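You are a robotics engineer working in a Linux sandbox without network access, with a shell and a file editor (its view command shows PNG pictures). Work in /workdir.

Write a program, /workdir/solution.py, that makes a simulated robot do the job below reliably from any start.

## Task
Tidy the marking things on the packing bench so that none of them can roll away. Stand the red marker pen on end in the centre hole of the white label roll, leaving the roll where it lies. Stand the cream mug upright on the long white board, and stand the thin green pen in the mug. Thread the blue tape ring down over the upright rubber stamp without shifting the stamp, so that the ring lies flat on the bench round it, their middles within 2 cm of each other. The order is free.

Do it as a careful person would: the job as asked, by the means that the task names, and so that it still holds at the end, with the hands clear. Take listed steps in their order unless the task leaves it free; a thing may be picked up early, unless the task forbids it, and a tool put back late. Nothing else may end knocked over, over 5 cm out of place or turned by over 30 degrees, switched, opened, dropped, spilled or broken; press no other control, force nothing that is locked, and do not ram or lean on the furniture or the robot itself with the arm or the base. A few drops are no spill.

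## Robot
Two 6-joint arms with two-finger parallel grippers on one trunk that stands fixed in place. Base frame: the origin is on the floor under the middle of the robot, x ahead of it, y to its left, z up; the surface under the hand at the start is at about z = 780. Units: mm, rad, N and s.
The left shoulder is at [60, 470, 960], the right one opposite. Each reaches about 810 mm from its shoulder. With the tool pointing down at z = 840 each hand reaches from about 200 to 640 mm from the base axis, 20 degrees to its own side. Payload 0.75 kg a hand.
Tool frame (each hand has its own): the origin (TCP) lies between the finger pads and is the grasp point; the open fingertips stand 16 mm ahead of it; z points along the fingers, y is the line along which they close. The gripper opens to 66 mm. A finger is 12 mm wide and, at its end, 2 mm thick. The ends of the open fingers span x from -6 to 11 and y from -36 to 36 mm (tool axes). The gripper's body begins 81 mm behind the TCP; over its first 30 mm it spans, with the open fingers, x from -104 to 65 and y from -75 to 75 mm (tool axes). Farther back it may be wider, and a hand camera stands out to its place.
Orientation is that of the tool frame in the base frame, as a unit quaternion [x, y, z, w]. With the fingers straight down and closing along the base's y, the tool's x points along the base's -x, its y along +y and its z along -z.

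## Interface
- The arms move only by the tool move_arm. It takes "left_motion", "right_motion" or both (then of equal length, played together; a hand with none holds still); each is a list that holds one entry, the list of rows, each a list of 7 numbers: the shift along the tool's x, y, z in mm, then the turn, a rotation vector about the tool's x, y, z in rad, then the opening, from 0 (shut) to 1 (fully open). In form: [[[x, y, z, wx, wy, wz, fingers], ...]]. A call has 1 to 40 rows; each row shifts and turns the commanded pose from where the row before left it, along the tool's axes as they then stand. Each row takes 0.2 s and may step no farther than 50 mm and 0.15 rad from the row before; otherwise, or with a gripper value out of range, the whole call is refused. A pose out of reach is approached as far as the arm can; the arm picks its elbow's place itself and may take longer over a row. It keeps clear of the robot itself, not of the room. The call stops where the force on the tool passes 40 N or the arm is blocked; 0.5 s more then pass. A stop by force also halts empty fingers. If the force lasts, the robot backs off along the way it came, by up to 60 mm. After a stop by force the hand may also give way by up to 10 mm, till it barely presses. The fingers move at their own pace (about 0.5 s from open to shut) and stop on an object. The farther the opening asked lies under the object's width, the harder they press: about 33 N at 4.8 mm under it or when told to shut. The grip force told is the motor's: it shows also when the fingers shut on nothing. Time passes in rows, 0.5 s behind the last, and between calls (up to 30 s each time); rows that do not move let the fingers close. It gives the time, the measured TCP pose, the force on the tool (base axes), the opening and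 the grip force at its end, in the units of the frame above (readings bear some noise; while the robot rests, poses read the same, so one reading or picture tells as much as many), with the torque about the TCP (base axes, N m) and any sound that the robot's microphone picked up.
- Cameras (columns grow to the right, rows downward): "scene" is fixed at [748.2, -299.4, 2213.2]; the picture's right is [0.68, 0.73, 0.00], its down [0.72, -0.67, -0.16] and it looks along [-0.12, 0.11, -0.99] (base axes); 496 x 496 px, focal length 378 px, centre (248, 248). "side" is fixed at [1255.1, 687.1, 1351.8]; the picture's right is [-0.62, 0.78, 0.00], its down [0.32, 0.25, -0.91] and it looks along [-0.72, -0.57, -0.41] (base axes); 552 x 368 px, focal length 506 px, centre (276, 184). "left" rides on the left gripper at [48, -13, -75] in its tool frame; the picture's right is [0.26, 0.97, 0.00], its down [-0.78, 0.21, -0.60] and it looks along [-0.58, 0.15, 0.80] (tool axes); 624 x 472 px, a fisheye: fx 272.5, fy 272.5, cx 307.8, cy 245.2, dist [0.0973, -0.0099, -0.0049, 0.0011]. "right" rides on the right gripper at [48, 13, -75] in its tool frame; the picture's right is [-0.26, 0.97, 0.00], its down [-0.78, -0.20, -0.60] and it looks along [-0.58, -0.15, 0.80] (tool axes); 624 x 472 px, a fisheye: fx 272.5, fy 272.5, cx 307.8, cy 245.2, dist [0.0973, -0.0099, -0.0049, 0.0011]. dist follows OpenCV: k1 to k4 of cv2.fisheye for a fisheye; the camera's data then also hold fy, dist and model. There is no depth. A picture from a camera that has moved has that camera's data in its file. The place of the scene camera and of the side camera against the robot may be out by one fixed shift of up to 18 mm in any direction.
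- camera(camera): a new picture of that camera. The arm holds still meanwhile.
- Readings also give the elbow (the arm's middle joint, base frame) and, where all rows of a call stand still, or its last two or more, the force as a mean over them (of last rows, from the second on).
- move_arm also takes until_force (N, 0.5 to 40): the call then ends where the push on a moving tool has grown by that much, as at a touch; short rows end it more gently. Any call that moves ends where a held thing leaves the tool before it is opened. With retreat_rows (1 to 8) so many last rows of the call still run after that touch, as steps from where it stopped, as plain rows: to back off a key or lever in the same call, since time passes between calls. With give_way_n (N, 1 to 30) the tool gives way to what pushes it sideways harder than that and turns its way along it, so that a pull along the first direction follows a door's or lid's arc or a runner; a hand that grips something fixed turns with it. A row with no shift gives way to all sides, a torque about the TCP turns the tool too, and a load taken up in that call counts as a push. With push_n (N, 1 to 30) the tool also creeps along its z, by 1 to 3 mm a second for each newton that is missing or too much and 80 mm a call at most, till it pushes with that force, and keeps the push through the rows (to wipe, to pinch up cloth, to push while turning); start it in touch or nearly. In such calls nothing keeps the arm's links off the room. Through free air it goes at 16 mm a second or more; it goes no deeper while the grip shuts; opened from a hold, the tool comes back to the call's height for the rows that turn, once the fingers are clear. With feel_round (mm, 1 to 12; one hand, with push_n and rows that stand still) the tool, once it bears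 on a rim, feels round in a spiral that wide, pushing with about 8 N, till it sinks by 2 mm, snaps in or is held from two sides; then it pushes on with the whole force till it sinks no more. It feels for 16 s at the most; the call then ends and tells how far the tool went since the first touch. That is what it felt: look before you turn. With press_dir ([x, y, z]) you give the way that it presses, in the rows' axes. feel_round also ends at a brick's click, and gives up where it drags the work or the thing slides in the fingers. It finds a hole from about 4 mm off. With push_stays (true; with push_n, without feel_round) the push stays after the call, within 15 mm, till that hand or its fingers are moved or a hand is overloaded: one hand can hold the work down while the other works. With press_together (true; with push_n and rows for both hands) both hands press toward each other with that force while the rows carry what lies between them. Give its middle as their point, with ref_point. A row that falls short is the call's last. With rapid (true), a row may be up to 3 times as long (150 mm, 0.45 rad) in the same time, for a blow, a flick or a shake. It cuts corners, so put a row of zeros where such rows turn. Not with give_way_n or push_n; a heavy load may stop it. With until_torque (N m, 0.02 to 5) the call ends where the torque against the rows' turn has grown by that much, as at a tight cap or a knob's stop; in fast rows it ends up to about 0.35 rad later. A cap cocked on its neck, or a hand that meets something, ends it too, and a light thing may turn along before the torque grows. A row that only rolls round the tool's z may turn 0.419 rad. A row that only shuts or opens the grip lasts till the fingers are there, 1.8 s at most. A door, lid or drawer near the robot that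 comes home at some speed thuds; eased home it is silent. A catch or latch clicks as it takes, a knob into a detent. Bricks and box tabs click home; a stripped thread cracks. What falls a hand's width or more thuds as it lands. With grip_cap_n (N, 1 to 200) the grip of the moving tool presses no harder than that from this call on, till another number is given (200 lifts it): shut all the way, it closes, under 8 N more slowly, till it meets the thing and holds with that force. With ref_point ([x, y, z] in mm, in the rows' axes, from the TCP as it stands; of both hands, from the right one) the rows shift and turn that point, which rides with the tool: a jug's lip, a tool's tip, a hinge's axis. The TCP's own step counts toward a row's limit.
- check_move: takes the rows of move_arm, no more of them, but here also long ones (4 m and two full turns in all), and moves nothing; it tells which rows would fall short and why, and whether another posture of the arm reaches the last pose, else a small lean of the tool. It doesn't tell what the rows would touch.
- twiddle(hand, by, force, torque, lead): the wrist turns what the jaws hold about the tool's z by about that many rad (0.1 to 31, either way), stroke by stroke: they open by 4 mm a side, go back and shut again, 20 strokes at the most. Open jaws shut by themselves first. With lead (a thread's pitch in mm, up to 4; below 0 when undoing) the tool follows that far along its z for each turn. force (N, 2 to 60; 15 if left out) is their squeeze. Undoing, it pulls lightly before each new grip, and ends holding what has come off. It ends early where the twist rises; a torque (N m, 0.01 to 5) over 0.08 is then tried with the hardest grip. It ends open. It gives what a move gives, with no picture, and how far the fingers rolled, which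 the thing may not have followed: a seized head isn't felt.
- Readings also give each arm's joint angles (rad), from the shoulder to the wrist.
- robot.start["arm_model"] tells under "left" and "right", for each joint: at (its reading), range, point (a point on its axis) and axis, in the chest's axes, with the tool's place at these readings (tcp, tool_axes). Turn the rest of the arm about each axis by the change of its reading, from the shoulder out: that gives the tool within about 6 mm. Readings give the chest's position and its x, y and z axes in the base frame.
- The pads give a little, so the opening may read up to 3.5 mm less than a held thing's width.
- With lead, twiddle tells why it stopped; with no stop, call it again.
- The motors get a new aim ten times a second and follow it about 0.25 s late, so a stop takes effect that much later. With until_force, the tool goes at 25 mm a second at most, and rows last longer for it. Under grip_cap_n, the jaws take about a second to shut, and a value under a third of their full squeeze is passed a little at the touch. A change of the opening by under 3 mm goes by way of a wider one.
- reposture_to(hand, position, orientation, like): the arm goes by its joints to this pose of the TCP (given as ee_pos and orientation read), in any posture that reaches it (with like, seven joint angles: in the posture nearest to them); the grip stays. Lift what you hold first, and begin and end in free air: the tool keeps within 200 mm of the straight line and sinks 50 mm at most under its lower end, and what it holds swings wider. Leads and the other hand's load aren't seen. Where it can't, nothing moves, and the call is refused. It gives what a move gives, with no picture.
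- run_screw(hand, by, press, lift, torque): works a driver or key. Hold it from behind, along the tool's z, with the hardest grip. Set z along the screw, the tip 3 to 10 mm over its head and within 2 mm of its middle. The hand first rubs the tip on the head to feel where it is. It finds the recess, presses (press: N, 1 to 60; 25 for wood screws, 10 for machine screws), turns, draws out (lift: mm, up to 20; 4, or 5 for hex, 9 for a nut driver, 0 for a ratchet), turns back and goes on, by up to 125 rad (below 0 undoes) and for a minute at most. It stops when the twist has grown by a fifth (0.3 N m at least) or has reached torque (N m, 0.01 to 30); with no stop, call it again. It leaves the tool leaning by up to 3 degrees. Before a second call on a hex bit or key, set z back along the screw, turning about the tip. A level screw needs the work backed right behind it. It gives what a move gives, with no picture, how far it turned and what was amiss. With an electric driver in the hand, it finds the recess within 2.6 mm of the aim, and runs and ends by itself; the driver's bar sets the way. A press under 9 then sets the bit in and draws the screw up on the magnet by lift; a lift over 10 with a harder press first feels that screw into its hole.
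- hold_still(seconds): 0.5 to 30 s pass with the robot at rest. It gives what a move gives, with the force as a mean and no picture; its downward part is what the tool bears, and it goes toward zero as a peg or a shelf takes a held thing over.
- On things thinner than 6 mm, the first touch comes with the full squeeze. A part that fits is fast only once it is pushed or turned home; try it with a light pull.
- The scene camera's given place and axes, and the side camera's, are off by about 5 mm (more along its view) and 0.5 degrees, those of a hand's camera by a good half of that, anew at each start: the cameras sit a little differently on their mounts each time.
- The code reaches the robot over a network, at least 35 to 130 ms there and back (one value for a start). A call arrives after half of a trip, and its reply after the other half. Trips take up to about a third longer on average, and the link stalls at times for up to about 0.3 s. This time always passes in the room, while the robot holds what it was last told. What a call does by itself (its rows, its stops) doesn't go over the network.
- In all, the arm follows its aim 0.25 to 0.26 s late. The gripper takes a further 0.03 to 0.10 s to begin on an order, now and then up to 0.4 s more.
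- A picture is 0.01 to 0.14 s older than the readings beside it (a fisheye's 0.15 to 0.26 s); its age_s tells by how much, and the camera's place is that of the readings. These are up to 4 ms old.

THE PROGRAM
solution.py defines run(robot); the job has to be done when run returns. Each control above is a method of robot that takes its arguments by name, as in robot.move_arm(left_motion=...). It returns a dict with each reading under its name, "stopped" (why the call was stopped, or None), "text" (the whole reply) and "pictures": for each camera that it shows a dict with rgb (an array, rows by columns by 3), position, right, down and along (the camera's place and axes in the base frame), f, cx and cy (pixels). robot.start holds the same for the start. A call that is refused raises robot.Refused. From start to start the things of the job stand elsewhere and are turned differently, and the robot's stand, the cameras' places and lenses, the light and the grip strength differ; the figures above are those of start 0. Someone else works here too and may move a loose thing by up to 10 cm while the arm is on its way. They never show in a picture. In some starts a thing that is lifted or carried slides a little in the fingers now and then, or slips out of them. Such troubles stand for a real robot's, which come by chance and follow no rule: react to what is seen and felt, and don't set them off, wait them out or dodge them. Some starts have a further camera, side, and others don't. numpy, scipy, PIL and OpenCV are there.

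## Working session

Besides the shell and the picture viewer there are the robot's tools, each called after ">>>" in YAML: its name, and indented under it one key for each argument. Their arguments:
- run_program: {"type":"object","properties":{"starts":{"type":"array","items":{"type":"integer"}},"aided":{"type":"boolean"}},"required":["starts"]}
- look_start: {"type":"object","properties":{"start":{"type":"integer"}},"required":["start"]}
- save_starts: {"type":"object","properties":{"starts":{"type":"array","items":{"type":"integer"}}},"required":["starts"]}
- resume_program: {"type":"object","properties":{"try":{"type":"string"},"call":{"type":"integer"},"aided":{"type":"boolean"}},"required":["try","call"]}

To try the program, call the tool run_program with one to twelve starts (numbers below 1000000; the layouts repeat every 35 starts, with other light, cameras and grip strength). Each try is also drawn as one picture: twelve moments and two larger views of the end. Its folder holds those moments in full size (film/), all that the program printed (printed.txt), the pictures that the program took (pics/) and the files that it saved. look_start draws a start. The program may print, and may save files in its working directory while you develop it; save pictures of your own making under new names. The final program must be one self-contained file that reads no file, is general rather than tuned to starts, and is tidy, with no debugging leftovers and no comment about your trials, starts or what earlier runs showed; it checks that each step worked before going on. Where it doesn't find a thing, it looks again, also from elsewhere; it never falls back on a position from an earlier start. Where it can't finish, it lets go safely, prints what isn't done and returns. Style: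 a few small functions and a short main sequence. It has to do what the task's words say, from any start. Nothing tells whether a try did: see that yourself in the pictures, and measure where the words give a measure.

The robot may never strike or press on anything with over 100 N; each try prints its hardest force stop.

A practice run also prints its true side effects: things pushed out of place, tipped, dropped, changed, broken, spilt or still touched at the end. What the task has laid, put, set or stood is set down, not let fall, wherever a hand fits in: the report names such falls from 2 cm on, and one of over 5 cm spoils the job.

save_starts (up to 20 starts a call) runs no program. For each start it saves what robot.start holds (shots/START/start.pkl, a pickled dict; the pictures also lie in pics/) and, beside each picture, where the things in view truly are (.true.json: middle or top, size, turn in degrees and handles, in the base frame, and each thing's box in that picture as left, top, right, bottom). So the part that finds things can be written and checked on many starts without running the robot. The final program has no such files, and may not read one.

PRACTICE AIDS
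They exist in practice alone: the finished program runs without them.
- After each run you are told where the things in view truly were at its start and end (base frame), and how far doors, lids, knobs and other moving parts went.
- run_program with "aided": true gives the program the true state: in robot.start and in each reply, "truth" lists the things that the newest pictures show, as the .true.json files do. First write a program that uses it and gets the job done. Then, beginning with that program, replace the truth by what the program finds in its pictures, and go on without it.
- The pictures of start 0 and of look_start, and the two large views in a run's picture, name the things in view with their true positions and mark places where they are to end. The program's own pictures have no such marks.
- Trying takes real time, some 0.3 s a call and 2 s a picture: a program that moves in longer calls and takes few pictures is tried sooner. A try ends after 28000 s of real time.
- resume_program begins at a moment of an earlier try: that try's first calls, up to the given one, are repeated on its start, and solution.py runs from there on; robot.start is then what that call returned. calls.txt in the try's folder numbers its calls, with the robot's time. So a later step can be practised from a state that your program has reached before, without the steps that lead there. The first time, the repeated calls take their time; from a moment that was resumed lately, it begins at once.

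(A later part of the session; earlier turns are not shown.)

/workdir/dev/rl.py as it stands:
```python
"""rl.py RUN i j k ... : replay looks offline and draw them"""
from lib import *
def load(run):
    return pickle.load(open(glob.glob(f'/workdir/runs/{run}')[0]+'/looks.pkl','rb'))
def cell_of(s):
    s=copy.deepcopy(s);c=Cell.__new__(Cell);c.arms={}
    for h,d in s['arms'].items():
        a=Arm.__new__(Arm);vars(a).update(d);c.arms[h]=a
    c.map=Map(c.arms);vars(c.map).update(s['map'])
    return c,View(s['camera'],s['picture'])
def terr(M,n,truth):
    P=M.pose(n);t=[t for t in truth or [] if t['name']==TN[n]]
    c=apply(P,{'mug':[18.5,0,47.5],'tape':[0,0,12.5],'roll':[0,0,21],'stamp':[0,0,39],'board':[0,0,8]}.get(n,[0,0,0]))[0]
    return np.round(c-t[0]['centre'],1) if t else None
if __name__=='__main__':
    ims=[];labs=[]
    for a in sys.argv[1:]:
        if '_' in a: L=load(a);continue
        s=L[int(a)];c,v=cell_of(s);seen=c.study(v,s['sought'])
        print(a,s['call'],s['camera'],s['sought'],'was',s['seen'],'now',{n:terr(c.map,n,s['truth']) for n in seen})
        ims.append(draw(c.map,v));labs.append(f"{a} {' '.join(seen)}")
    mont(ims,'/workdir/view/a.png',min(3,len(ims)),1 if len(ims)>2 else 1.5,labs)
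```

View /workdir/view/a.png

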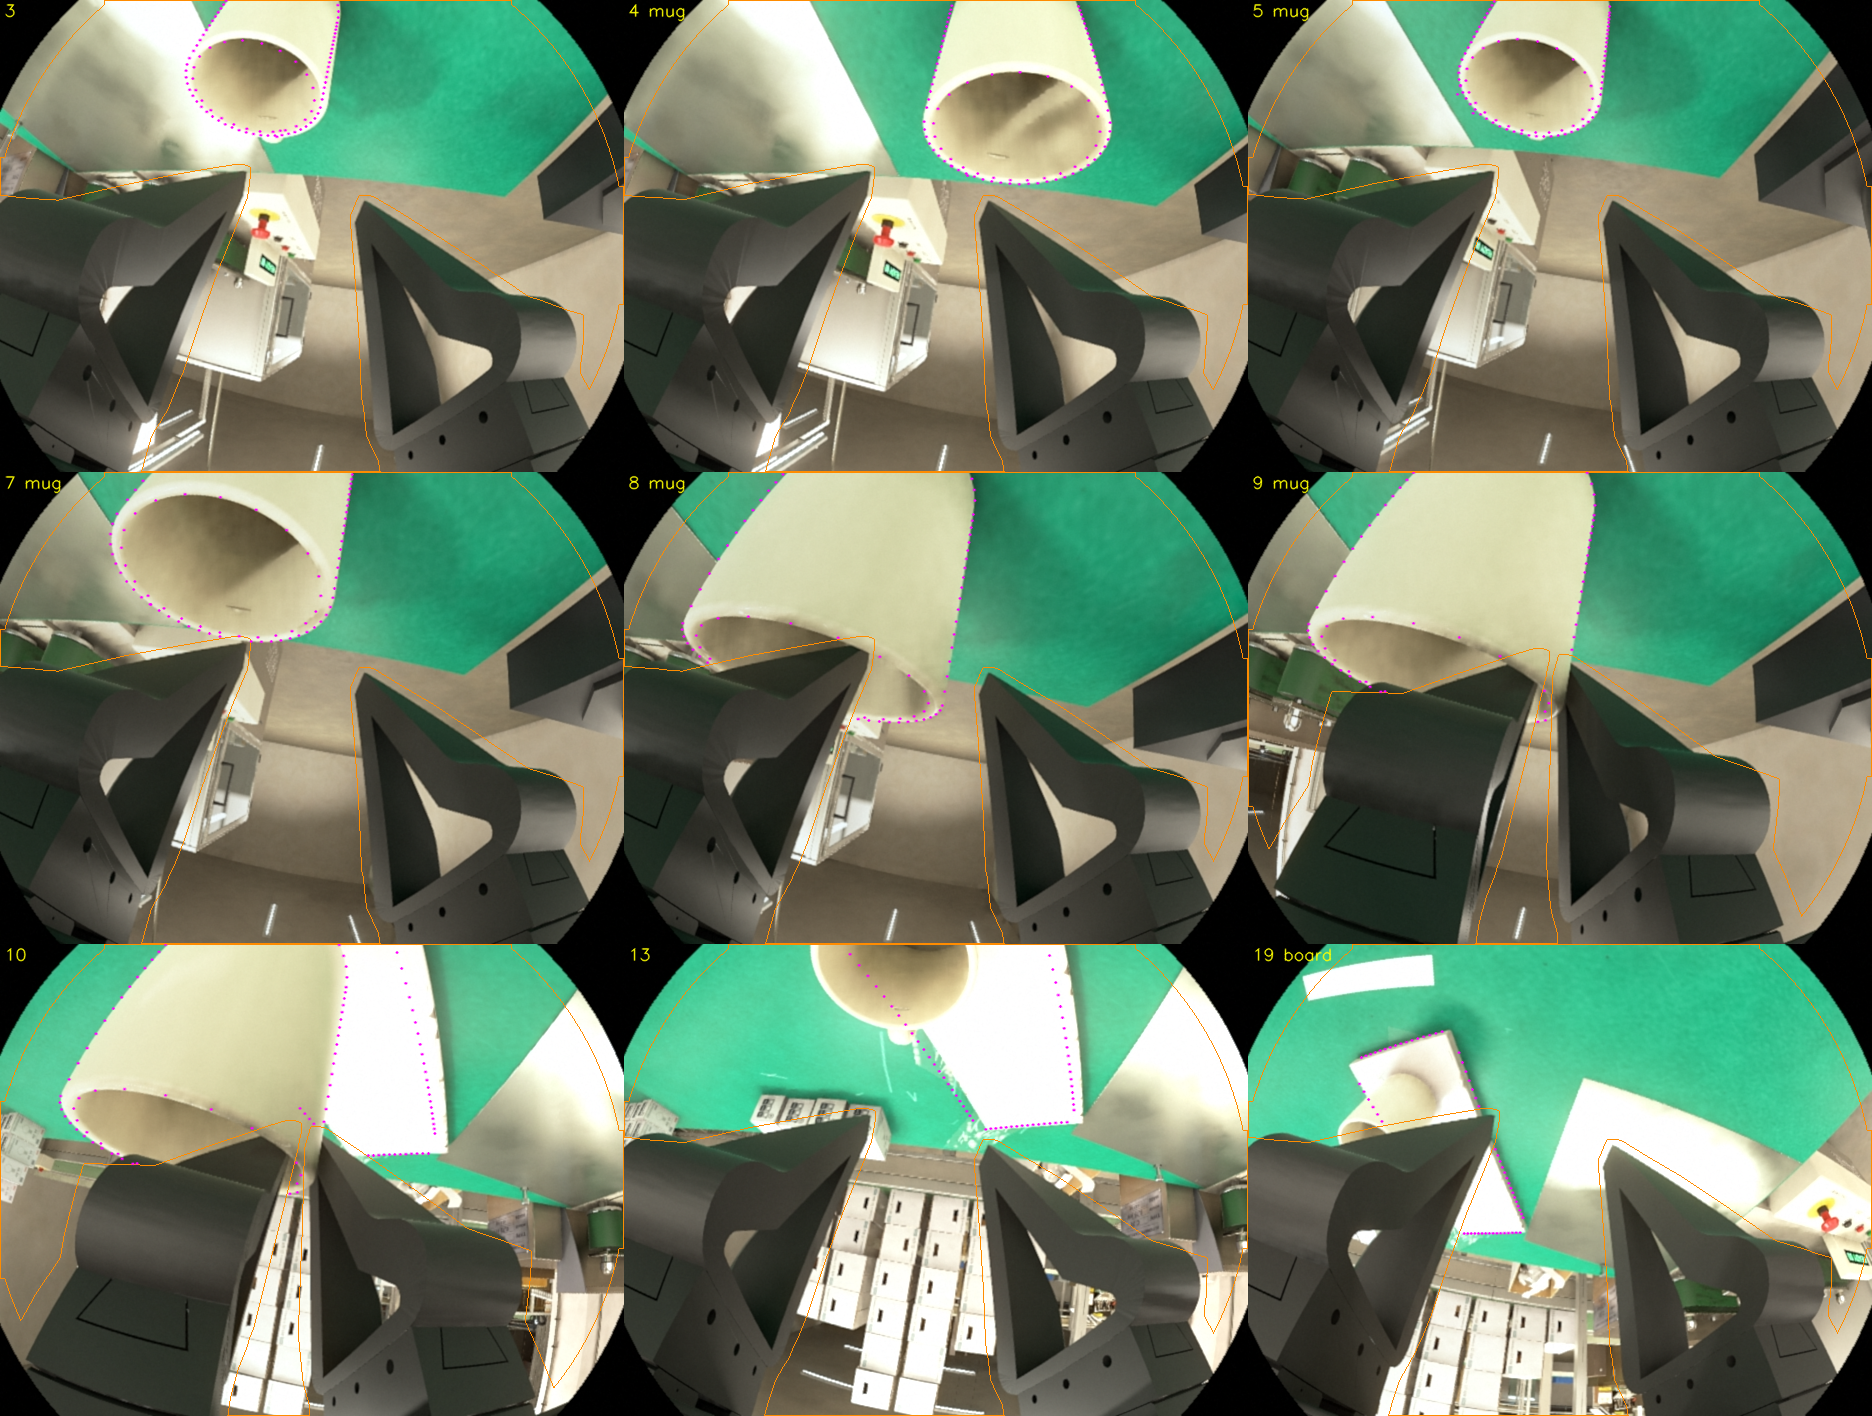

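```bash
cd /workdir && cut -c1-260 runs/004_start10/printed.txt | sed -n 4,118p
```

```text
#1 t=9.1 r park/travel n=17 p=[273.0, -559.4, 1033.2] F=[12.9, -3.5, 6.6] w=65.9 gf=0.0  
PLAN left mug 0.86 lean -25 [-0.36  0.16  2.13  0.58  0.88 -1.81] goal 1329
#2 t=12.9 l pick/approach/travel n=12 p=[389.8, 400.0, 960.9] F=[13.5, -7.4, 1.8] w=44.1 gf=0.0  
#3 LOOK3 left ['mug'] 0.4s fing=1.0 | mug q0.88 [ 1.3 -2.6  0.6] tilt 0/0 MISSED 
#4 t=15.3 l approach/move n=6 p=[399.2, 431.6, 902.1] F=[2.5, -2.2, 7.0] w=44.1 gf=0.0  
#5 t=16.7 l approach/move n=4 p=[399.1, 426.2, 902.3] F=[-2.4, 2.0, -8.6] w=44.1 gf=0.1  
     miss [-0.2 -1.7 -1.3] [-2. -2. -5.] slack [ -0. -23.  -1.   3.  -5.   2.] q [-0.35  0.07  2.09  0.47  1.01 -1.75]
#6 LOOK4 left ['mug'] 0.5s fing=1.0 | mug q0.72 [17.5 23.6  0.5] tilt 0/0 MISSED 
#7 t=18.9 l approach/move n=5 p=[399.7, 428.8, 927.0] F=[-2.8, 1.0, -9.6] w=44.1 gf=0.0  
     miss [ 1.1  2.8 -0.5] [-2. -5.  8.] slack [  5. -20.  -7.   3.   4.   3.] q [-0.34  0.03  2.05  0.44  1.08 -1.68]
PLAN left mug 0.87 lean -25 [-0.27  0.07  2.26  0.6   0.83 -1.82] goal 1321
#8 t=21.3 l pick/approach/travel n=5 p=[362.5, 441.5, 963.7] F=[13.6, -4.5, 0.5] w=44.1 gf=0.2  
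#9 LOOK5 left ['mug'] 0.4s fing=1.0 | mug q0.85 [21.2 22.7  0.5] tilt 0/0 MISSED 
#10 t=24.2 l approach/move n=9 p=[382.5, 486.3, 900.4] F=[2.7, -2.0, 6.1] w=44.1 gf=0.1  
#11 t=25.6 l approach/move n=4 p=[384.6, 480.2, 905.9] F=[2.4, -0.3, -6.0] w=44.1 gf=0.1  
     miss [ 0.4 -2.3  2.1] [11. -6. -1.] slack [ -4. -10.  -7.  16.   1. -11.] q [-0.16 -0.11  2.3   0.47  0.75 -1.27]
#12 LOOK6 left ['mug'] 0.5s fing=1.0 | mug q0.85 [21.  23.7  0.6] tilt 0/0 MISSED 
#13 t=27.9 l approach/move n=5 p=[387.4, 486.1, 867.1] F=[3.9, -0.7, 7.5] w=44.1 gf=0.1  
#14 t=29.3 l approach/move n=4 p=[385.3, 482.9, 868.5] F=[13.6, 0.3, -5.3] w=44.1 gf=0.1  
#15 t=31.0 l approach/move n=4 p=[385.3, 487.4, 869.5] F=[11.9, -2.5, -3.0] w=44.1 gf=0.2  
#16 t=32.4 l approach/move n=4 p=[385.0, 482.7, 868.2] F=[-11.7, 3.8, 0.0] w=44.1 gf=0.0  
     miss [ 0.  -2.8 -0.4] [ 1.  3. 10.] slack [ 2.  9. -5. 10.  2. -4.] q [-0.16 -0.01  2.35  0.56  0.64 -1.38]
#17 LOOK7 left ['mug'] 0.4s fing=1.0 | mug q0.86 [21.  23.9  0.5] tilt 0/0 MISSED 
#18 t=34.3 l pick/grip n=2 p=[385.2, 482.7, 867.8] F=[-12.7, 3.4, -0.5] w=5.9 gf=25.0  
#19 t=36.0 l pick/move n=5 p=[383.3, 483.4, 889.7] F=[-2.3, 1.6, -13.7] w=5.9 gf=24.4  
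     miss [-1.1  2.2 -3. ] [-4. -3. -7.] slack [  2. -25.  -9.   8.   6.   4.] q [-0.15 -0.06  2.32  0.49  0.71 -1.3 ]
#20 LOOK8 left [] 0.3s fing=0.6 | mug* q0.9 [21.6 25.3  0.6] tilt 1/2 MISSED 
#21 t=40.3 l place/travel n=16 p=[645.3, 265.5, 940.5] F=[6.3, -2.8, -1.1] w=5.9 gf=24.6  
#22 LOOK9 left ['board'] 0.4s fing=0.65 | board q0.7 [-0.6 -0.4  0. ] tilt 0/0 MISSED ['mug']
#23 t=43.0 l place/move n=7 p=[655.6, 261.3, 889.7] F=[-26.1, 10.3, -3.2] w=5.9 gf=25.2  
#24 t=44.8 l place/move n=6 p=[655.7, 261.8, 904.1] F=[-5.7, 1.2, -12.7] w=5.9 gf=24.8  
#25 t=46.2 l place/move n=4 p=[657.6, 260.4, 908.4] F=[23.1, -7.4, -4.5] w=5.9 gf=24.7  
#26 t=47.6 l place/move n=4 p=[656.0, 263.9, 908.4] F=[26.5, -10.8, -4.5] w=5.9 gf=24.4  
     miss [-1.   2.4 -0.4] [-0.  4. -5.] slack [  1. -51.   6.   7.  -3.  -1.] q [-0.36  0.83  0.81  0.11  1.14 -0.5 ]
#27 LOOK10 left [] 0.3s fing=0.67 | board q0.88 [-1.6  0.5  0. ] tilt 0/0 MISSED ['mug']
#28 t=50.3 l place/move n=8 p=[660.5, 260.8, 884.2] F=[5.5, -1.6, 5.4] w=5.9 gf=25.2  
     miss [ 3.4 -2.9  6.3] [  2. -12.   2.] slack [ -1. -12.  28.   7. -18.  -6.] q [-0.37  0.86  0.84  0.12  1.07 -0.52]
#29 LOOK11 left [] 0.3s fing=0.67 | board q0.95 [-1.4  0.5  0. ] tilt 0/0 MISSED ['mug']
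#30 t=52.0 l place/grip n=2 p=[660.2, 261.2, 883.5] F=[3.0, -1.7, 3.8] w=29.6 gf=0.1  
#31 LOOK12 left [] 0.3s fing=1.0 | board q1.0 [-1.3  0.5  0. ] tilt 0/0 MISSED 
#32 t=54.4 l place/move n=6 p=[659.1, 262.5, 933.8] F=[-8.0, 2.5, -8.5] w=29.6 gf=0.0  
     miss [0.7 2.4 5.4] [  5. -10.  -3.] slack [  1. -35. -10.   6.   2.  -1.] q [-0.36  0.82  0.75  0.1   1.19 -0.49]
#33 t=56.2 l place/move n=6 p=[639.0, 259.8, 979.6] F=[29.9, -11.0, 4.5] w=29.6 gf=0.2  
     miss [ 1.2 -1.6  0.4] [-5. -2. -5.] slack [ -2. -46.  26.   5.  -9.   1.] q [-0.38  0.73  0.78  0.11  1.26 -0.5 ]
#34 LOOK13 left [] 0.5s fing=1.0 | mug q0.58 [31.3  8.1  3.7] tilt 1/0 | board q1.0 [-0.6  0.6  0. ] tilt 0/0 MISSED 
PLAN left pen 1.66 lean -15 [-1.12  0.47  1.88  0.02  0.53 -0.05] goal 295
#35 t=62.6 l pick/approach/travel n=15 p=[254.4, 82.9, 902.4] F=[8.4, -15.0, 0.1] w=43.7 gf=0.1  
#36 LOOK14 left ['pen'] 1.2s fing=1.0 | tape q1.0 [ 1.4 -1.1  0.4] tilt 0/0 | roll q0.86 [ 1.1 -0.2 -0. ] tilt 0/0 | stamp q0.96 [ 1.  -0.8  0. ] tilt 0/0 | marker q0.95 [ 2.7  0.1 -0.3] tilt 90/0 | mug q0.64 [32.1  7.4  3.2] tilt 1/0 | pen q0.57 [-1.3 -0.1 -0
#37 t=66.0 l approach/move n=7 p=[252.8, 62.6, 829.3] F=[-5.6, 13.0, 2.6] w=43.7 gf=0.1  
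#38 t=67.4 l approach/move n=4 p=[254.7, 58.8, 833.9] F=[-3.6, 3.8, -8.2] w=43.7 gf=0.0  
     miss [-0.4 -2.6  1. ] [ 6. -5. -6.] slack [ -1. -25.  -5.  -4.   2.  -4.] q [-1.12  0.4   1.84 -0.03  0.66 -0.18]
#39 LOOK15 left ['pen'] 0.6s fing=1.0 | tape q1.0 [ 1.6 -1.5  0.4] tilt 0/0 | stamp q0.91 [ 1.3 -0.9  0.1] tilt 0/0 MISSED ['pen']
#40 t=69.8 l approach/move n=5 p=[253.0, 60.7, 857.0] F=[-1.9, 2.9, -9.2] w=43.7 gf=0.0  
     miss [-1.5 -0.3 -2.1] [-6.  7.  7.] slack [ -2. -31.   1.  -8.  -5.   8.] q [-1.13  0.35  1.82 -0.02  0.74 -0.18]
#41 LOOK16 left ['pen'] 0.7s fing=1.0 | tape q1.0 [ 1.8 -1.9  0.4] tilt 0/0 | stamp q0.94 [ 1.5 -1.2  0. ] tilt 0/0 | marker q0.92 [ 2.8 -0.1 -0.3] tilt 90/0 MISSED ['pen']
#42 LOOK17 scene ['pen'] 0.4s fing=None | tape q1.0 [ 1.7 -1.7  0.4] tilt 0/0 | roll q1.0 [ 1.3 -0.4 -0. ] tilt 0/0 | stamp q0.75 [ 1.5 -1.1  0. ] tilt 0/0 | marker q1.0 [ 2.8 -0.  -0.3] tilt 90/0 | board q1.0 [ 0.4 -0.2 -0. ] tilt 0/0 | pen q0.82 [ 2.9  2.3 -
PLAN left pen 1.65 lean -15 [-1.12  0.47  1.88  0.02  0.53 -0.05] goal 295
#43 t=74.1 l pick/approach/travel n=5 p=[253.8, 76.6, 902.6] F=[5.0, -10.5, -4.1] w=43.7 gf=0.0  
#44 LOOK18 left ['pen'] 0.8s fing=1.0 | tape q1.0 [ 1.6 -1.8  0.4] tilt 0/0 | roll q0.84 [ 1.1 -0.4  0. ] tilt 0/0 | stamp q0.98 [ 1.4 -1.2 -0. ] tilt 0/0 | marker q0.96 [ 2.8 -0.1 -0.3] tilt 90/0 | pen q0.62 [-1.1  0.4 -0. ] tilt 90/0 MISSED 
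#45 t=77.1 l approach/move n=7 p=[251.9, 66.9, 828.8] F=[-5.5, 12.6, 2.3] w=43.7 gf=0.1  
#46 t=78.5 l approach/move n=4 p=[257.1, 62.7, 833.4] F=[-2.1, 2.0, -7.8] w=43.7 gf=0.0  
     miss [ 1.   1.1 -0.2] [ 3.  3. -0.] slack [  1. -27.  -6. -12.  -4.   6.] q [-1.11  0.4   1.84 -0.03  0.67 -0.15]
#47 LOOK19 left ['pen'] 0.6s fing=1.0 | tape q1.0 [ 1.6 -2.   0.4] tilt 0/0 | stamp q0.94 [ 1.5 -1.3 -0. ] tilt 0/0 MISSED ['pen']
#48 t=80.9 l approach/move n=5 p=[254.4, 62.1, 858.7] F=[-1.7, 3.1, -9.6] w=43.7 gf=0.0  
     miss [-0.7  0.5 -0. ] [-4.  1.  1.] slack [ -3. -28.  -4. -11.  -2.   5.] q [-1.12  0.35  1.82 -0.02  0.74 -0.16]
#49 LOOK20 left ['pen'] 0.6s fing=1.0 | tape q1.0 [ 1.6 -2.1  0.5] tilt 0/0 | stamp q0.92 [ 1.6 -1.4 -0. ] tilt 0/0 | marker q0.92 [ 2.8 -0.  -0.3] tilt 90/0 MISSED ['pen']
#50 LOOK21 scene ['pen'] 0.4s fing=None | tape q1.0 [ 1.6 -2.   0.5] tilt 0/0 | roll q0.99 [ 1.1 -0.4  0. ] tilt 0/0 | stamp q0.78 [ 1.6 -1.3 -0. ] tilt 0/0 | marker q0.99 [ 2.8  0.  -0.3] tilt 90/0 | board q1.0 [ 0.4 -0.3  0. ] tilt 0/0 | pen q0.79 [ 2.2  1.8
PLAN left pen 1.65 lean -15 [-1.13  0.47  1.88  0.03  0.53 -0.07] goal 295
#51 t=85.9 l pick/approach/travel n=5 p=[251.7, 75.8, 902.0] F=[6.7, -14.5, -2.2] w=43.7 gf=0.1  
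#52 LOOK22 left ['pen'] 1.1s fing=1.0 | tape q1.0 [ 1.7 -2.   0.4] tilt 0/0 | roll q0.87 [ 1.1 -0.4  0.1] tilt 0/0 | stamp q0.96 [ 1.6 -1.4 -0.1] tilt 0/0 | marker q0.91 [ 2.8 -0.  -0.3] tilt 90/0 | pen q0.7 [1.1 1.9 0. ] tilt 90/0 MISSED 
#53 t=89.2 l approach/move n=7 p=[258.2, 65.9, 831.5] F=[-3.5, 8.2, 4.5] w=43.7 gf=0.1  
     miss [-1.9  1.5 -2. ] [-3.  8.  8.] slack [ -1.   7.   2. -13.  -5.   7.] q [-1.1   0.4   1.85 -0.05  0.66 -0.06]
#54 LOOK23 left ['pen'] 0.6s fing=1.0 | tape q1.0 [ 1.6 -2.   0.4] tilt 0/0 | stamp q0.93 [ 1.6 -1.4 -0.1] tilt 0/0 | pen q0.76 [ 0.7  1.9 -0. ] tilt 90/0 MISSED 
#55 t=91.6 l approach/move n=5 p=[261.1, 67.1, 799.5] F=[2.8, -5.3, 14.8] w=43.7 gf=0.0  
#56 t=93.1 l approach/move n=4 p=[260.7, 66.7, 799.6] F=[-6.6, 21.9, 18.7] w=42.9 gf=0.2  
#57 t=94.6 l approach/move n=4 p=[261.0, 66.9, 799.8] F=[-1.1, 5.3, 0.2] w=43.7 gf=0.1 stopped in row 4 (left hand): the force on the tool passed its limit at 40 N (the readings are from after the stop); the commanded pose is now the measured one 
the left arm stopped: stopped in row 4 (left hand): the force on the tool passed its limit at 40 N (the readings are from after the stop); the commanded pose is now the measured one
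#58 LOOK24 left [] 0.6s fing=1.0 | tape q0.97 [ 1.5 -2.   0.4] tilt 0/0 | stamp q0.83 [ 1.5 -1.3 -0. ] tilt 0/0 | pen q0.77 [ 0.7  1.6 -0.1] tilt 90/0 MISSED 
#59 LOOK25 scene [] 0.2s fing=None | tape q1.0 [ 1.5 -1.9  0.4] tilt 0/0 | roll q1.0 [ 1.  -0.3  0.1] tilt 0/0 | stamp q0.78 [ 1.5 -1.2 -0. ] tilt 0/0 | marker q1.0 [ 2.6  0.1 -0.2] tilt 90/0 | board q1.0 [ 0.3 -0.2  0. ] tilt 0/0 | pen q0.66 [ 0.8  1.7 -0.1] 
#60 t=96.7 l <module>/grip n=2 p=[261.0, 66.8, 799.9] F=[-0.8, 3.3, 0.1] w=43.7 gf=0.0  
#61 t=98.7 l move n=7 p=[258.2, 67.5, 876.5] F=[-0.4, 3.0, -9.9] w=43.7 gf=0.1  
     miss [-0.   1.2 -4.5] [ 3.  9. -2.] slack [  0. -25.  -8.   1.   4.   1.] q [-1.1   0.31  1.81 -0.06  0.79 -0.05]
#62 t=102.8 l park/travel n=17 p=[269.9, 552.5, 1045.3] F=[10.6, 3.5, 5.1] w=43.7 gf=0.0  
the right arm has no way to move the tape
#63 LOOK26 right [] 0.3s fing=1.0 | tape q0.98 [ 1.  -1.6  0.4] tilt 0/0 | stamp q1.0 at [401.1 -59.8 819. ] tilt 0 MISSED 
#64 LOOK27 scene [] 0.2s fing=None | tape q1.0 [ 1.  -1.5  0.4] tilt 0/0 | roll q1.0 [0.7 0.1 0.1] tilt 0/0 | stamp q0.76 at [401.1 -59.8 819. ] tilt 0 | marker q1.0 [ 2.5  0.6 -0.2] tilt 90/0 | board q1.0 [ 0.1 -0.1  0. ] tilt 0/0 MISSED 
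#65 t=108.7 r <module>/grip n=2 p=[271.2, -559.5, 1034.3] F=[-1.5, -0.2, -1.8] w=44.1 gf=0.1  
#66 t=110.5 r move n=6 p=[273.2, -561.3, 1114.6] F=[-8.6, 5.5, -9.9] w=44.1 gf=0.1  
     miss [ 1.2 -1.5  0.2] [-1.  5.  1.] slack [ 19.   4. -13. -20.  -0.  24.] q [-0.41 -0.41  1.79  0.    1.75 -0.45]
#67 t=112.2 r park/travel n=5 p=[273.4, -559.1, 1036.2] F=[11.5, -4.7, 5.7] w=44.1 gf=0.1  
PLAN left marker 1.1 lean 10 [-1.    0.39  2.    0.24  0.78  1.29] goal 49
#68 t=117.7 l pick/approach/travel n=21 p=[271.0, 172.5, 905.3] F=[-4.5, 8.7, -3.6] w=43.7 gf=0.2  
#69 LOOK28 left ['marker'] 0.5s fing=0.93 | roll q0.66 [0.5 0.2 0.1] tilt 0/0 | stamp q0.95 [ 0.9 -0.6 -0. ] tilt 0/0 | marker q0.86 [ 2.2  0.7 -0.2] tilt 90/0 MISSED 
#70 t=120.4 l approach/move n=7 p=[287.2, 176.1, 827.7] F=[1.0, -3.8, 5.7] w=43.7 gf=0.0  
#71 t=121.8 l approach/move n=4 p=[288.5, 180.5, 831.6] F=[7.0, -12.3, -6.5] w=43.7 gf=0.0  
     miss [ 1.3  1.7 -1.1] [ 5. -4. -3.] slack [ -3. -19.   3.   9.  10.  -6.] q [-0.96  0.32  1.96  0.13  0.91  1.35]
#72 LOOK29 left ['marker'] 1.0s fing=0.87 | roll q0.62 [0.3 0.3 0.1] tilt 0/0 | marker q0.96 [ 2.   0.7 -0.3] tilt 90/0 MISSED 
#73 t=124.6 l approach/move n=5 p=[286.4, 179.4, 798.6] F=[2.7, -3.5, 5.4] w=43.7 gf=0.0  
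#74 t=126.0 l approach/move n=4 p=[287.9, 178.5, 796.6] F=[-9.8, 12.0, 3.8] w=44.1 gf=0.8  
     miss [ 0.1  0.1 -0.3] [ 2.  0. -2.] slack [ 3. 11. -8.  6.  8. -1.] q [-0.97  0.4   1.98  0.16  0.81  1.31]
#75 LOOK30 left ['marker'] 0.5s fing=0.55 | roll q0.8 [0.2 0.2 0.1] tilt 0/0 | marker q0.98 [ 1.8  0.6 -0.3] tilt 90/0 MISSED 
#76 t=128.1 l pick/grip n=2 p=[288.3, 177.6, 796.6] F=[-3.5, 3.6, 7.0] w=15.6 gf=25.3  
#77 t=129.9 l pick/move n=6 p=[287.1, 179.7, 821.5] F=[-3.0, 3.4, -9.5] w=15.6 gf=24.8  
     miss [-0.3  2.2 -0.5] [-1.  4. -4.] slack [  1. -17. -12.   6.   9.   2.] q [-0.97  0.34  1.98  0.15  0.88  1.33]
#78 LOOK31 left [] 0.3s fing=0.55 | roll q0.72 [0.3 0.2 0.1] tilt 0/0 | stamp q0.91 [ 0.6 -0.7 -0.1] tilt 0/0 | marker* q0.98 [ 1.2  0.7 -0.6] tilt 90/7 MISSED 
#79 t=135.9 l place/travel n=24 p=[429.9, 106.8, 938.9] F=[3.5, 0.7, 4.1] w=15.6 gf=24.9  
#80 LOOK32 left ['roll'] 0.4s fing=0.55 | stamp q1.0 [ 0.6 -0.7 -0.1] tilt 0/0 | marker* q0.88 [ 2.6  0.8 -0.6] tilt 1/90 MISSED ['roll']
#81 t=138.1 l place/move n=5 p=[422.4, 83.7, 937.7] F=[-7.3, 5.1, 3.4] w=15.6 gf=24.5  
#82 t=139.6 l place/move n=4 p=[422.2, 82.9, 936.8] F=[-15.6, 8.0, 5.3] w=15.6 gf=25.2  
#83 t=141.0 l place/move n=4 p=[423.6, 82.4, 937.1] F=[-15.4, 9.3, 3.8] w=15.6 gf=25.3  
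#84 t=142.4 l place/move n=4 p=[422.4, 81.5, 936.0] F=[17.5, -6.8, -7.1] w=15.6 gf=25.0  
     miss [-0.3 -0.2 -0.1] [-1. -4. -7.] slack [ -2. -32.   3.   7. -15.   0.] q [-0.44  0.75  1.5  -1.54  1.47  2.26]
#85 LOOK33 left ['roll'] 0.5s fing=0.6 | stamp q0.94 [ 0.7 -0.8 -0.1] tilt 0/0 | marker* q0.86 [ 1.9 -0.3 -0. ] tilt 2/90 MISSED ['roll']
#86 t=144.7 l place/move n=5 p=[423.8, 83.5, 926.5] F=[-6.7, 2.2, 4.4] w=15.6 gf=24.8  
#87 t=146.1 l place/move n=4 p=[422.2, 82.2, 921.1] F=[-16.6, 7.5, 5.2] w=15.6 gf=25.1  
```

```bash
cd /workdir/dev && timeout 200 python3 rl.py 004_start10 22 23 24 30 32 33 34 35 38 | cut -c1-250
```

```text
22 52 left ['pen'] was {'marker', 'pen', 'stamp', 'roll', 'tape'} now {'marker': array([ 2.8, -0. , -0.3]), 'pen': array([1.1, 1.9, 0. ]), 'stamp': array([ 1.6, -1.4, -0.1]), 'roll': array([ 1.1, -0.4,  0.1]), 'tape': array([ 1.7, -2. ,  0.4])}
23 54 left ['pen'] was {'pen', 'stamp', 'tape'} now {'pen': array([ 0.7,  1.9, -0. ]), 'stamp': array([ 1.6, -1.4, -0.1]), 'tape': array([ 1.6, -2. ,  0.4])}
24 58 left [] was {'pen', 'stamp', 'tape'} now {'pen': array([ 0.7,  1.6, -0.1]), 'stamp': array([ 1.5, -1.3, -0. ]), 'tape': array([ 1.5, -2. ,  0.4])}
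30 75 left ['marker'] was {'roll', 'marker'} now {'roll': array([0.2, 0.2, 0.1]), 'marker': array([ 1.8,  0.6, -0.3])}
32 80 left ['roll'] was {'stamp', 'marker'} now {'stamp': array([ 0.6, -0.7, -0.1]), 'marker': array([ 2.6,  0.8, -0.6])}
33 85 left ['roll'] was {'stamp', 'marker'} now {'stamp': array([ 0.7, -0.8, -0.1]), 'marker': array([ 1.9, -0.3, -0. ])}
34 90 left ['roll'] was {'stamp', 'marker'} now {'stamp': array([ 0.6, -0.7, -0.1]), 'marker': array([ 2.3,  0.5, -1. ])}
35 95 left [] was {'stamp', 'roll', 'marker'} now {'stamp': array([ 0.4, -0.4, -0.1]), 'roll': array([0.3, 0.5, 0.1]), 'marker': array([ 2.2, -0.2, -0.8])}
38 102 left [] was {'stamp', 'marker'} now {'stamp': array([-0.6, -0.7, -0.1]), 'marker': array([ 2.2,  1.2, -1.6])}
```

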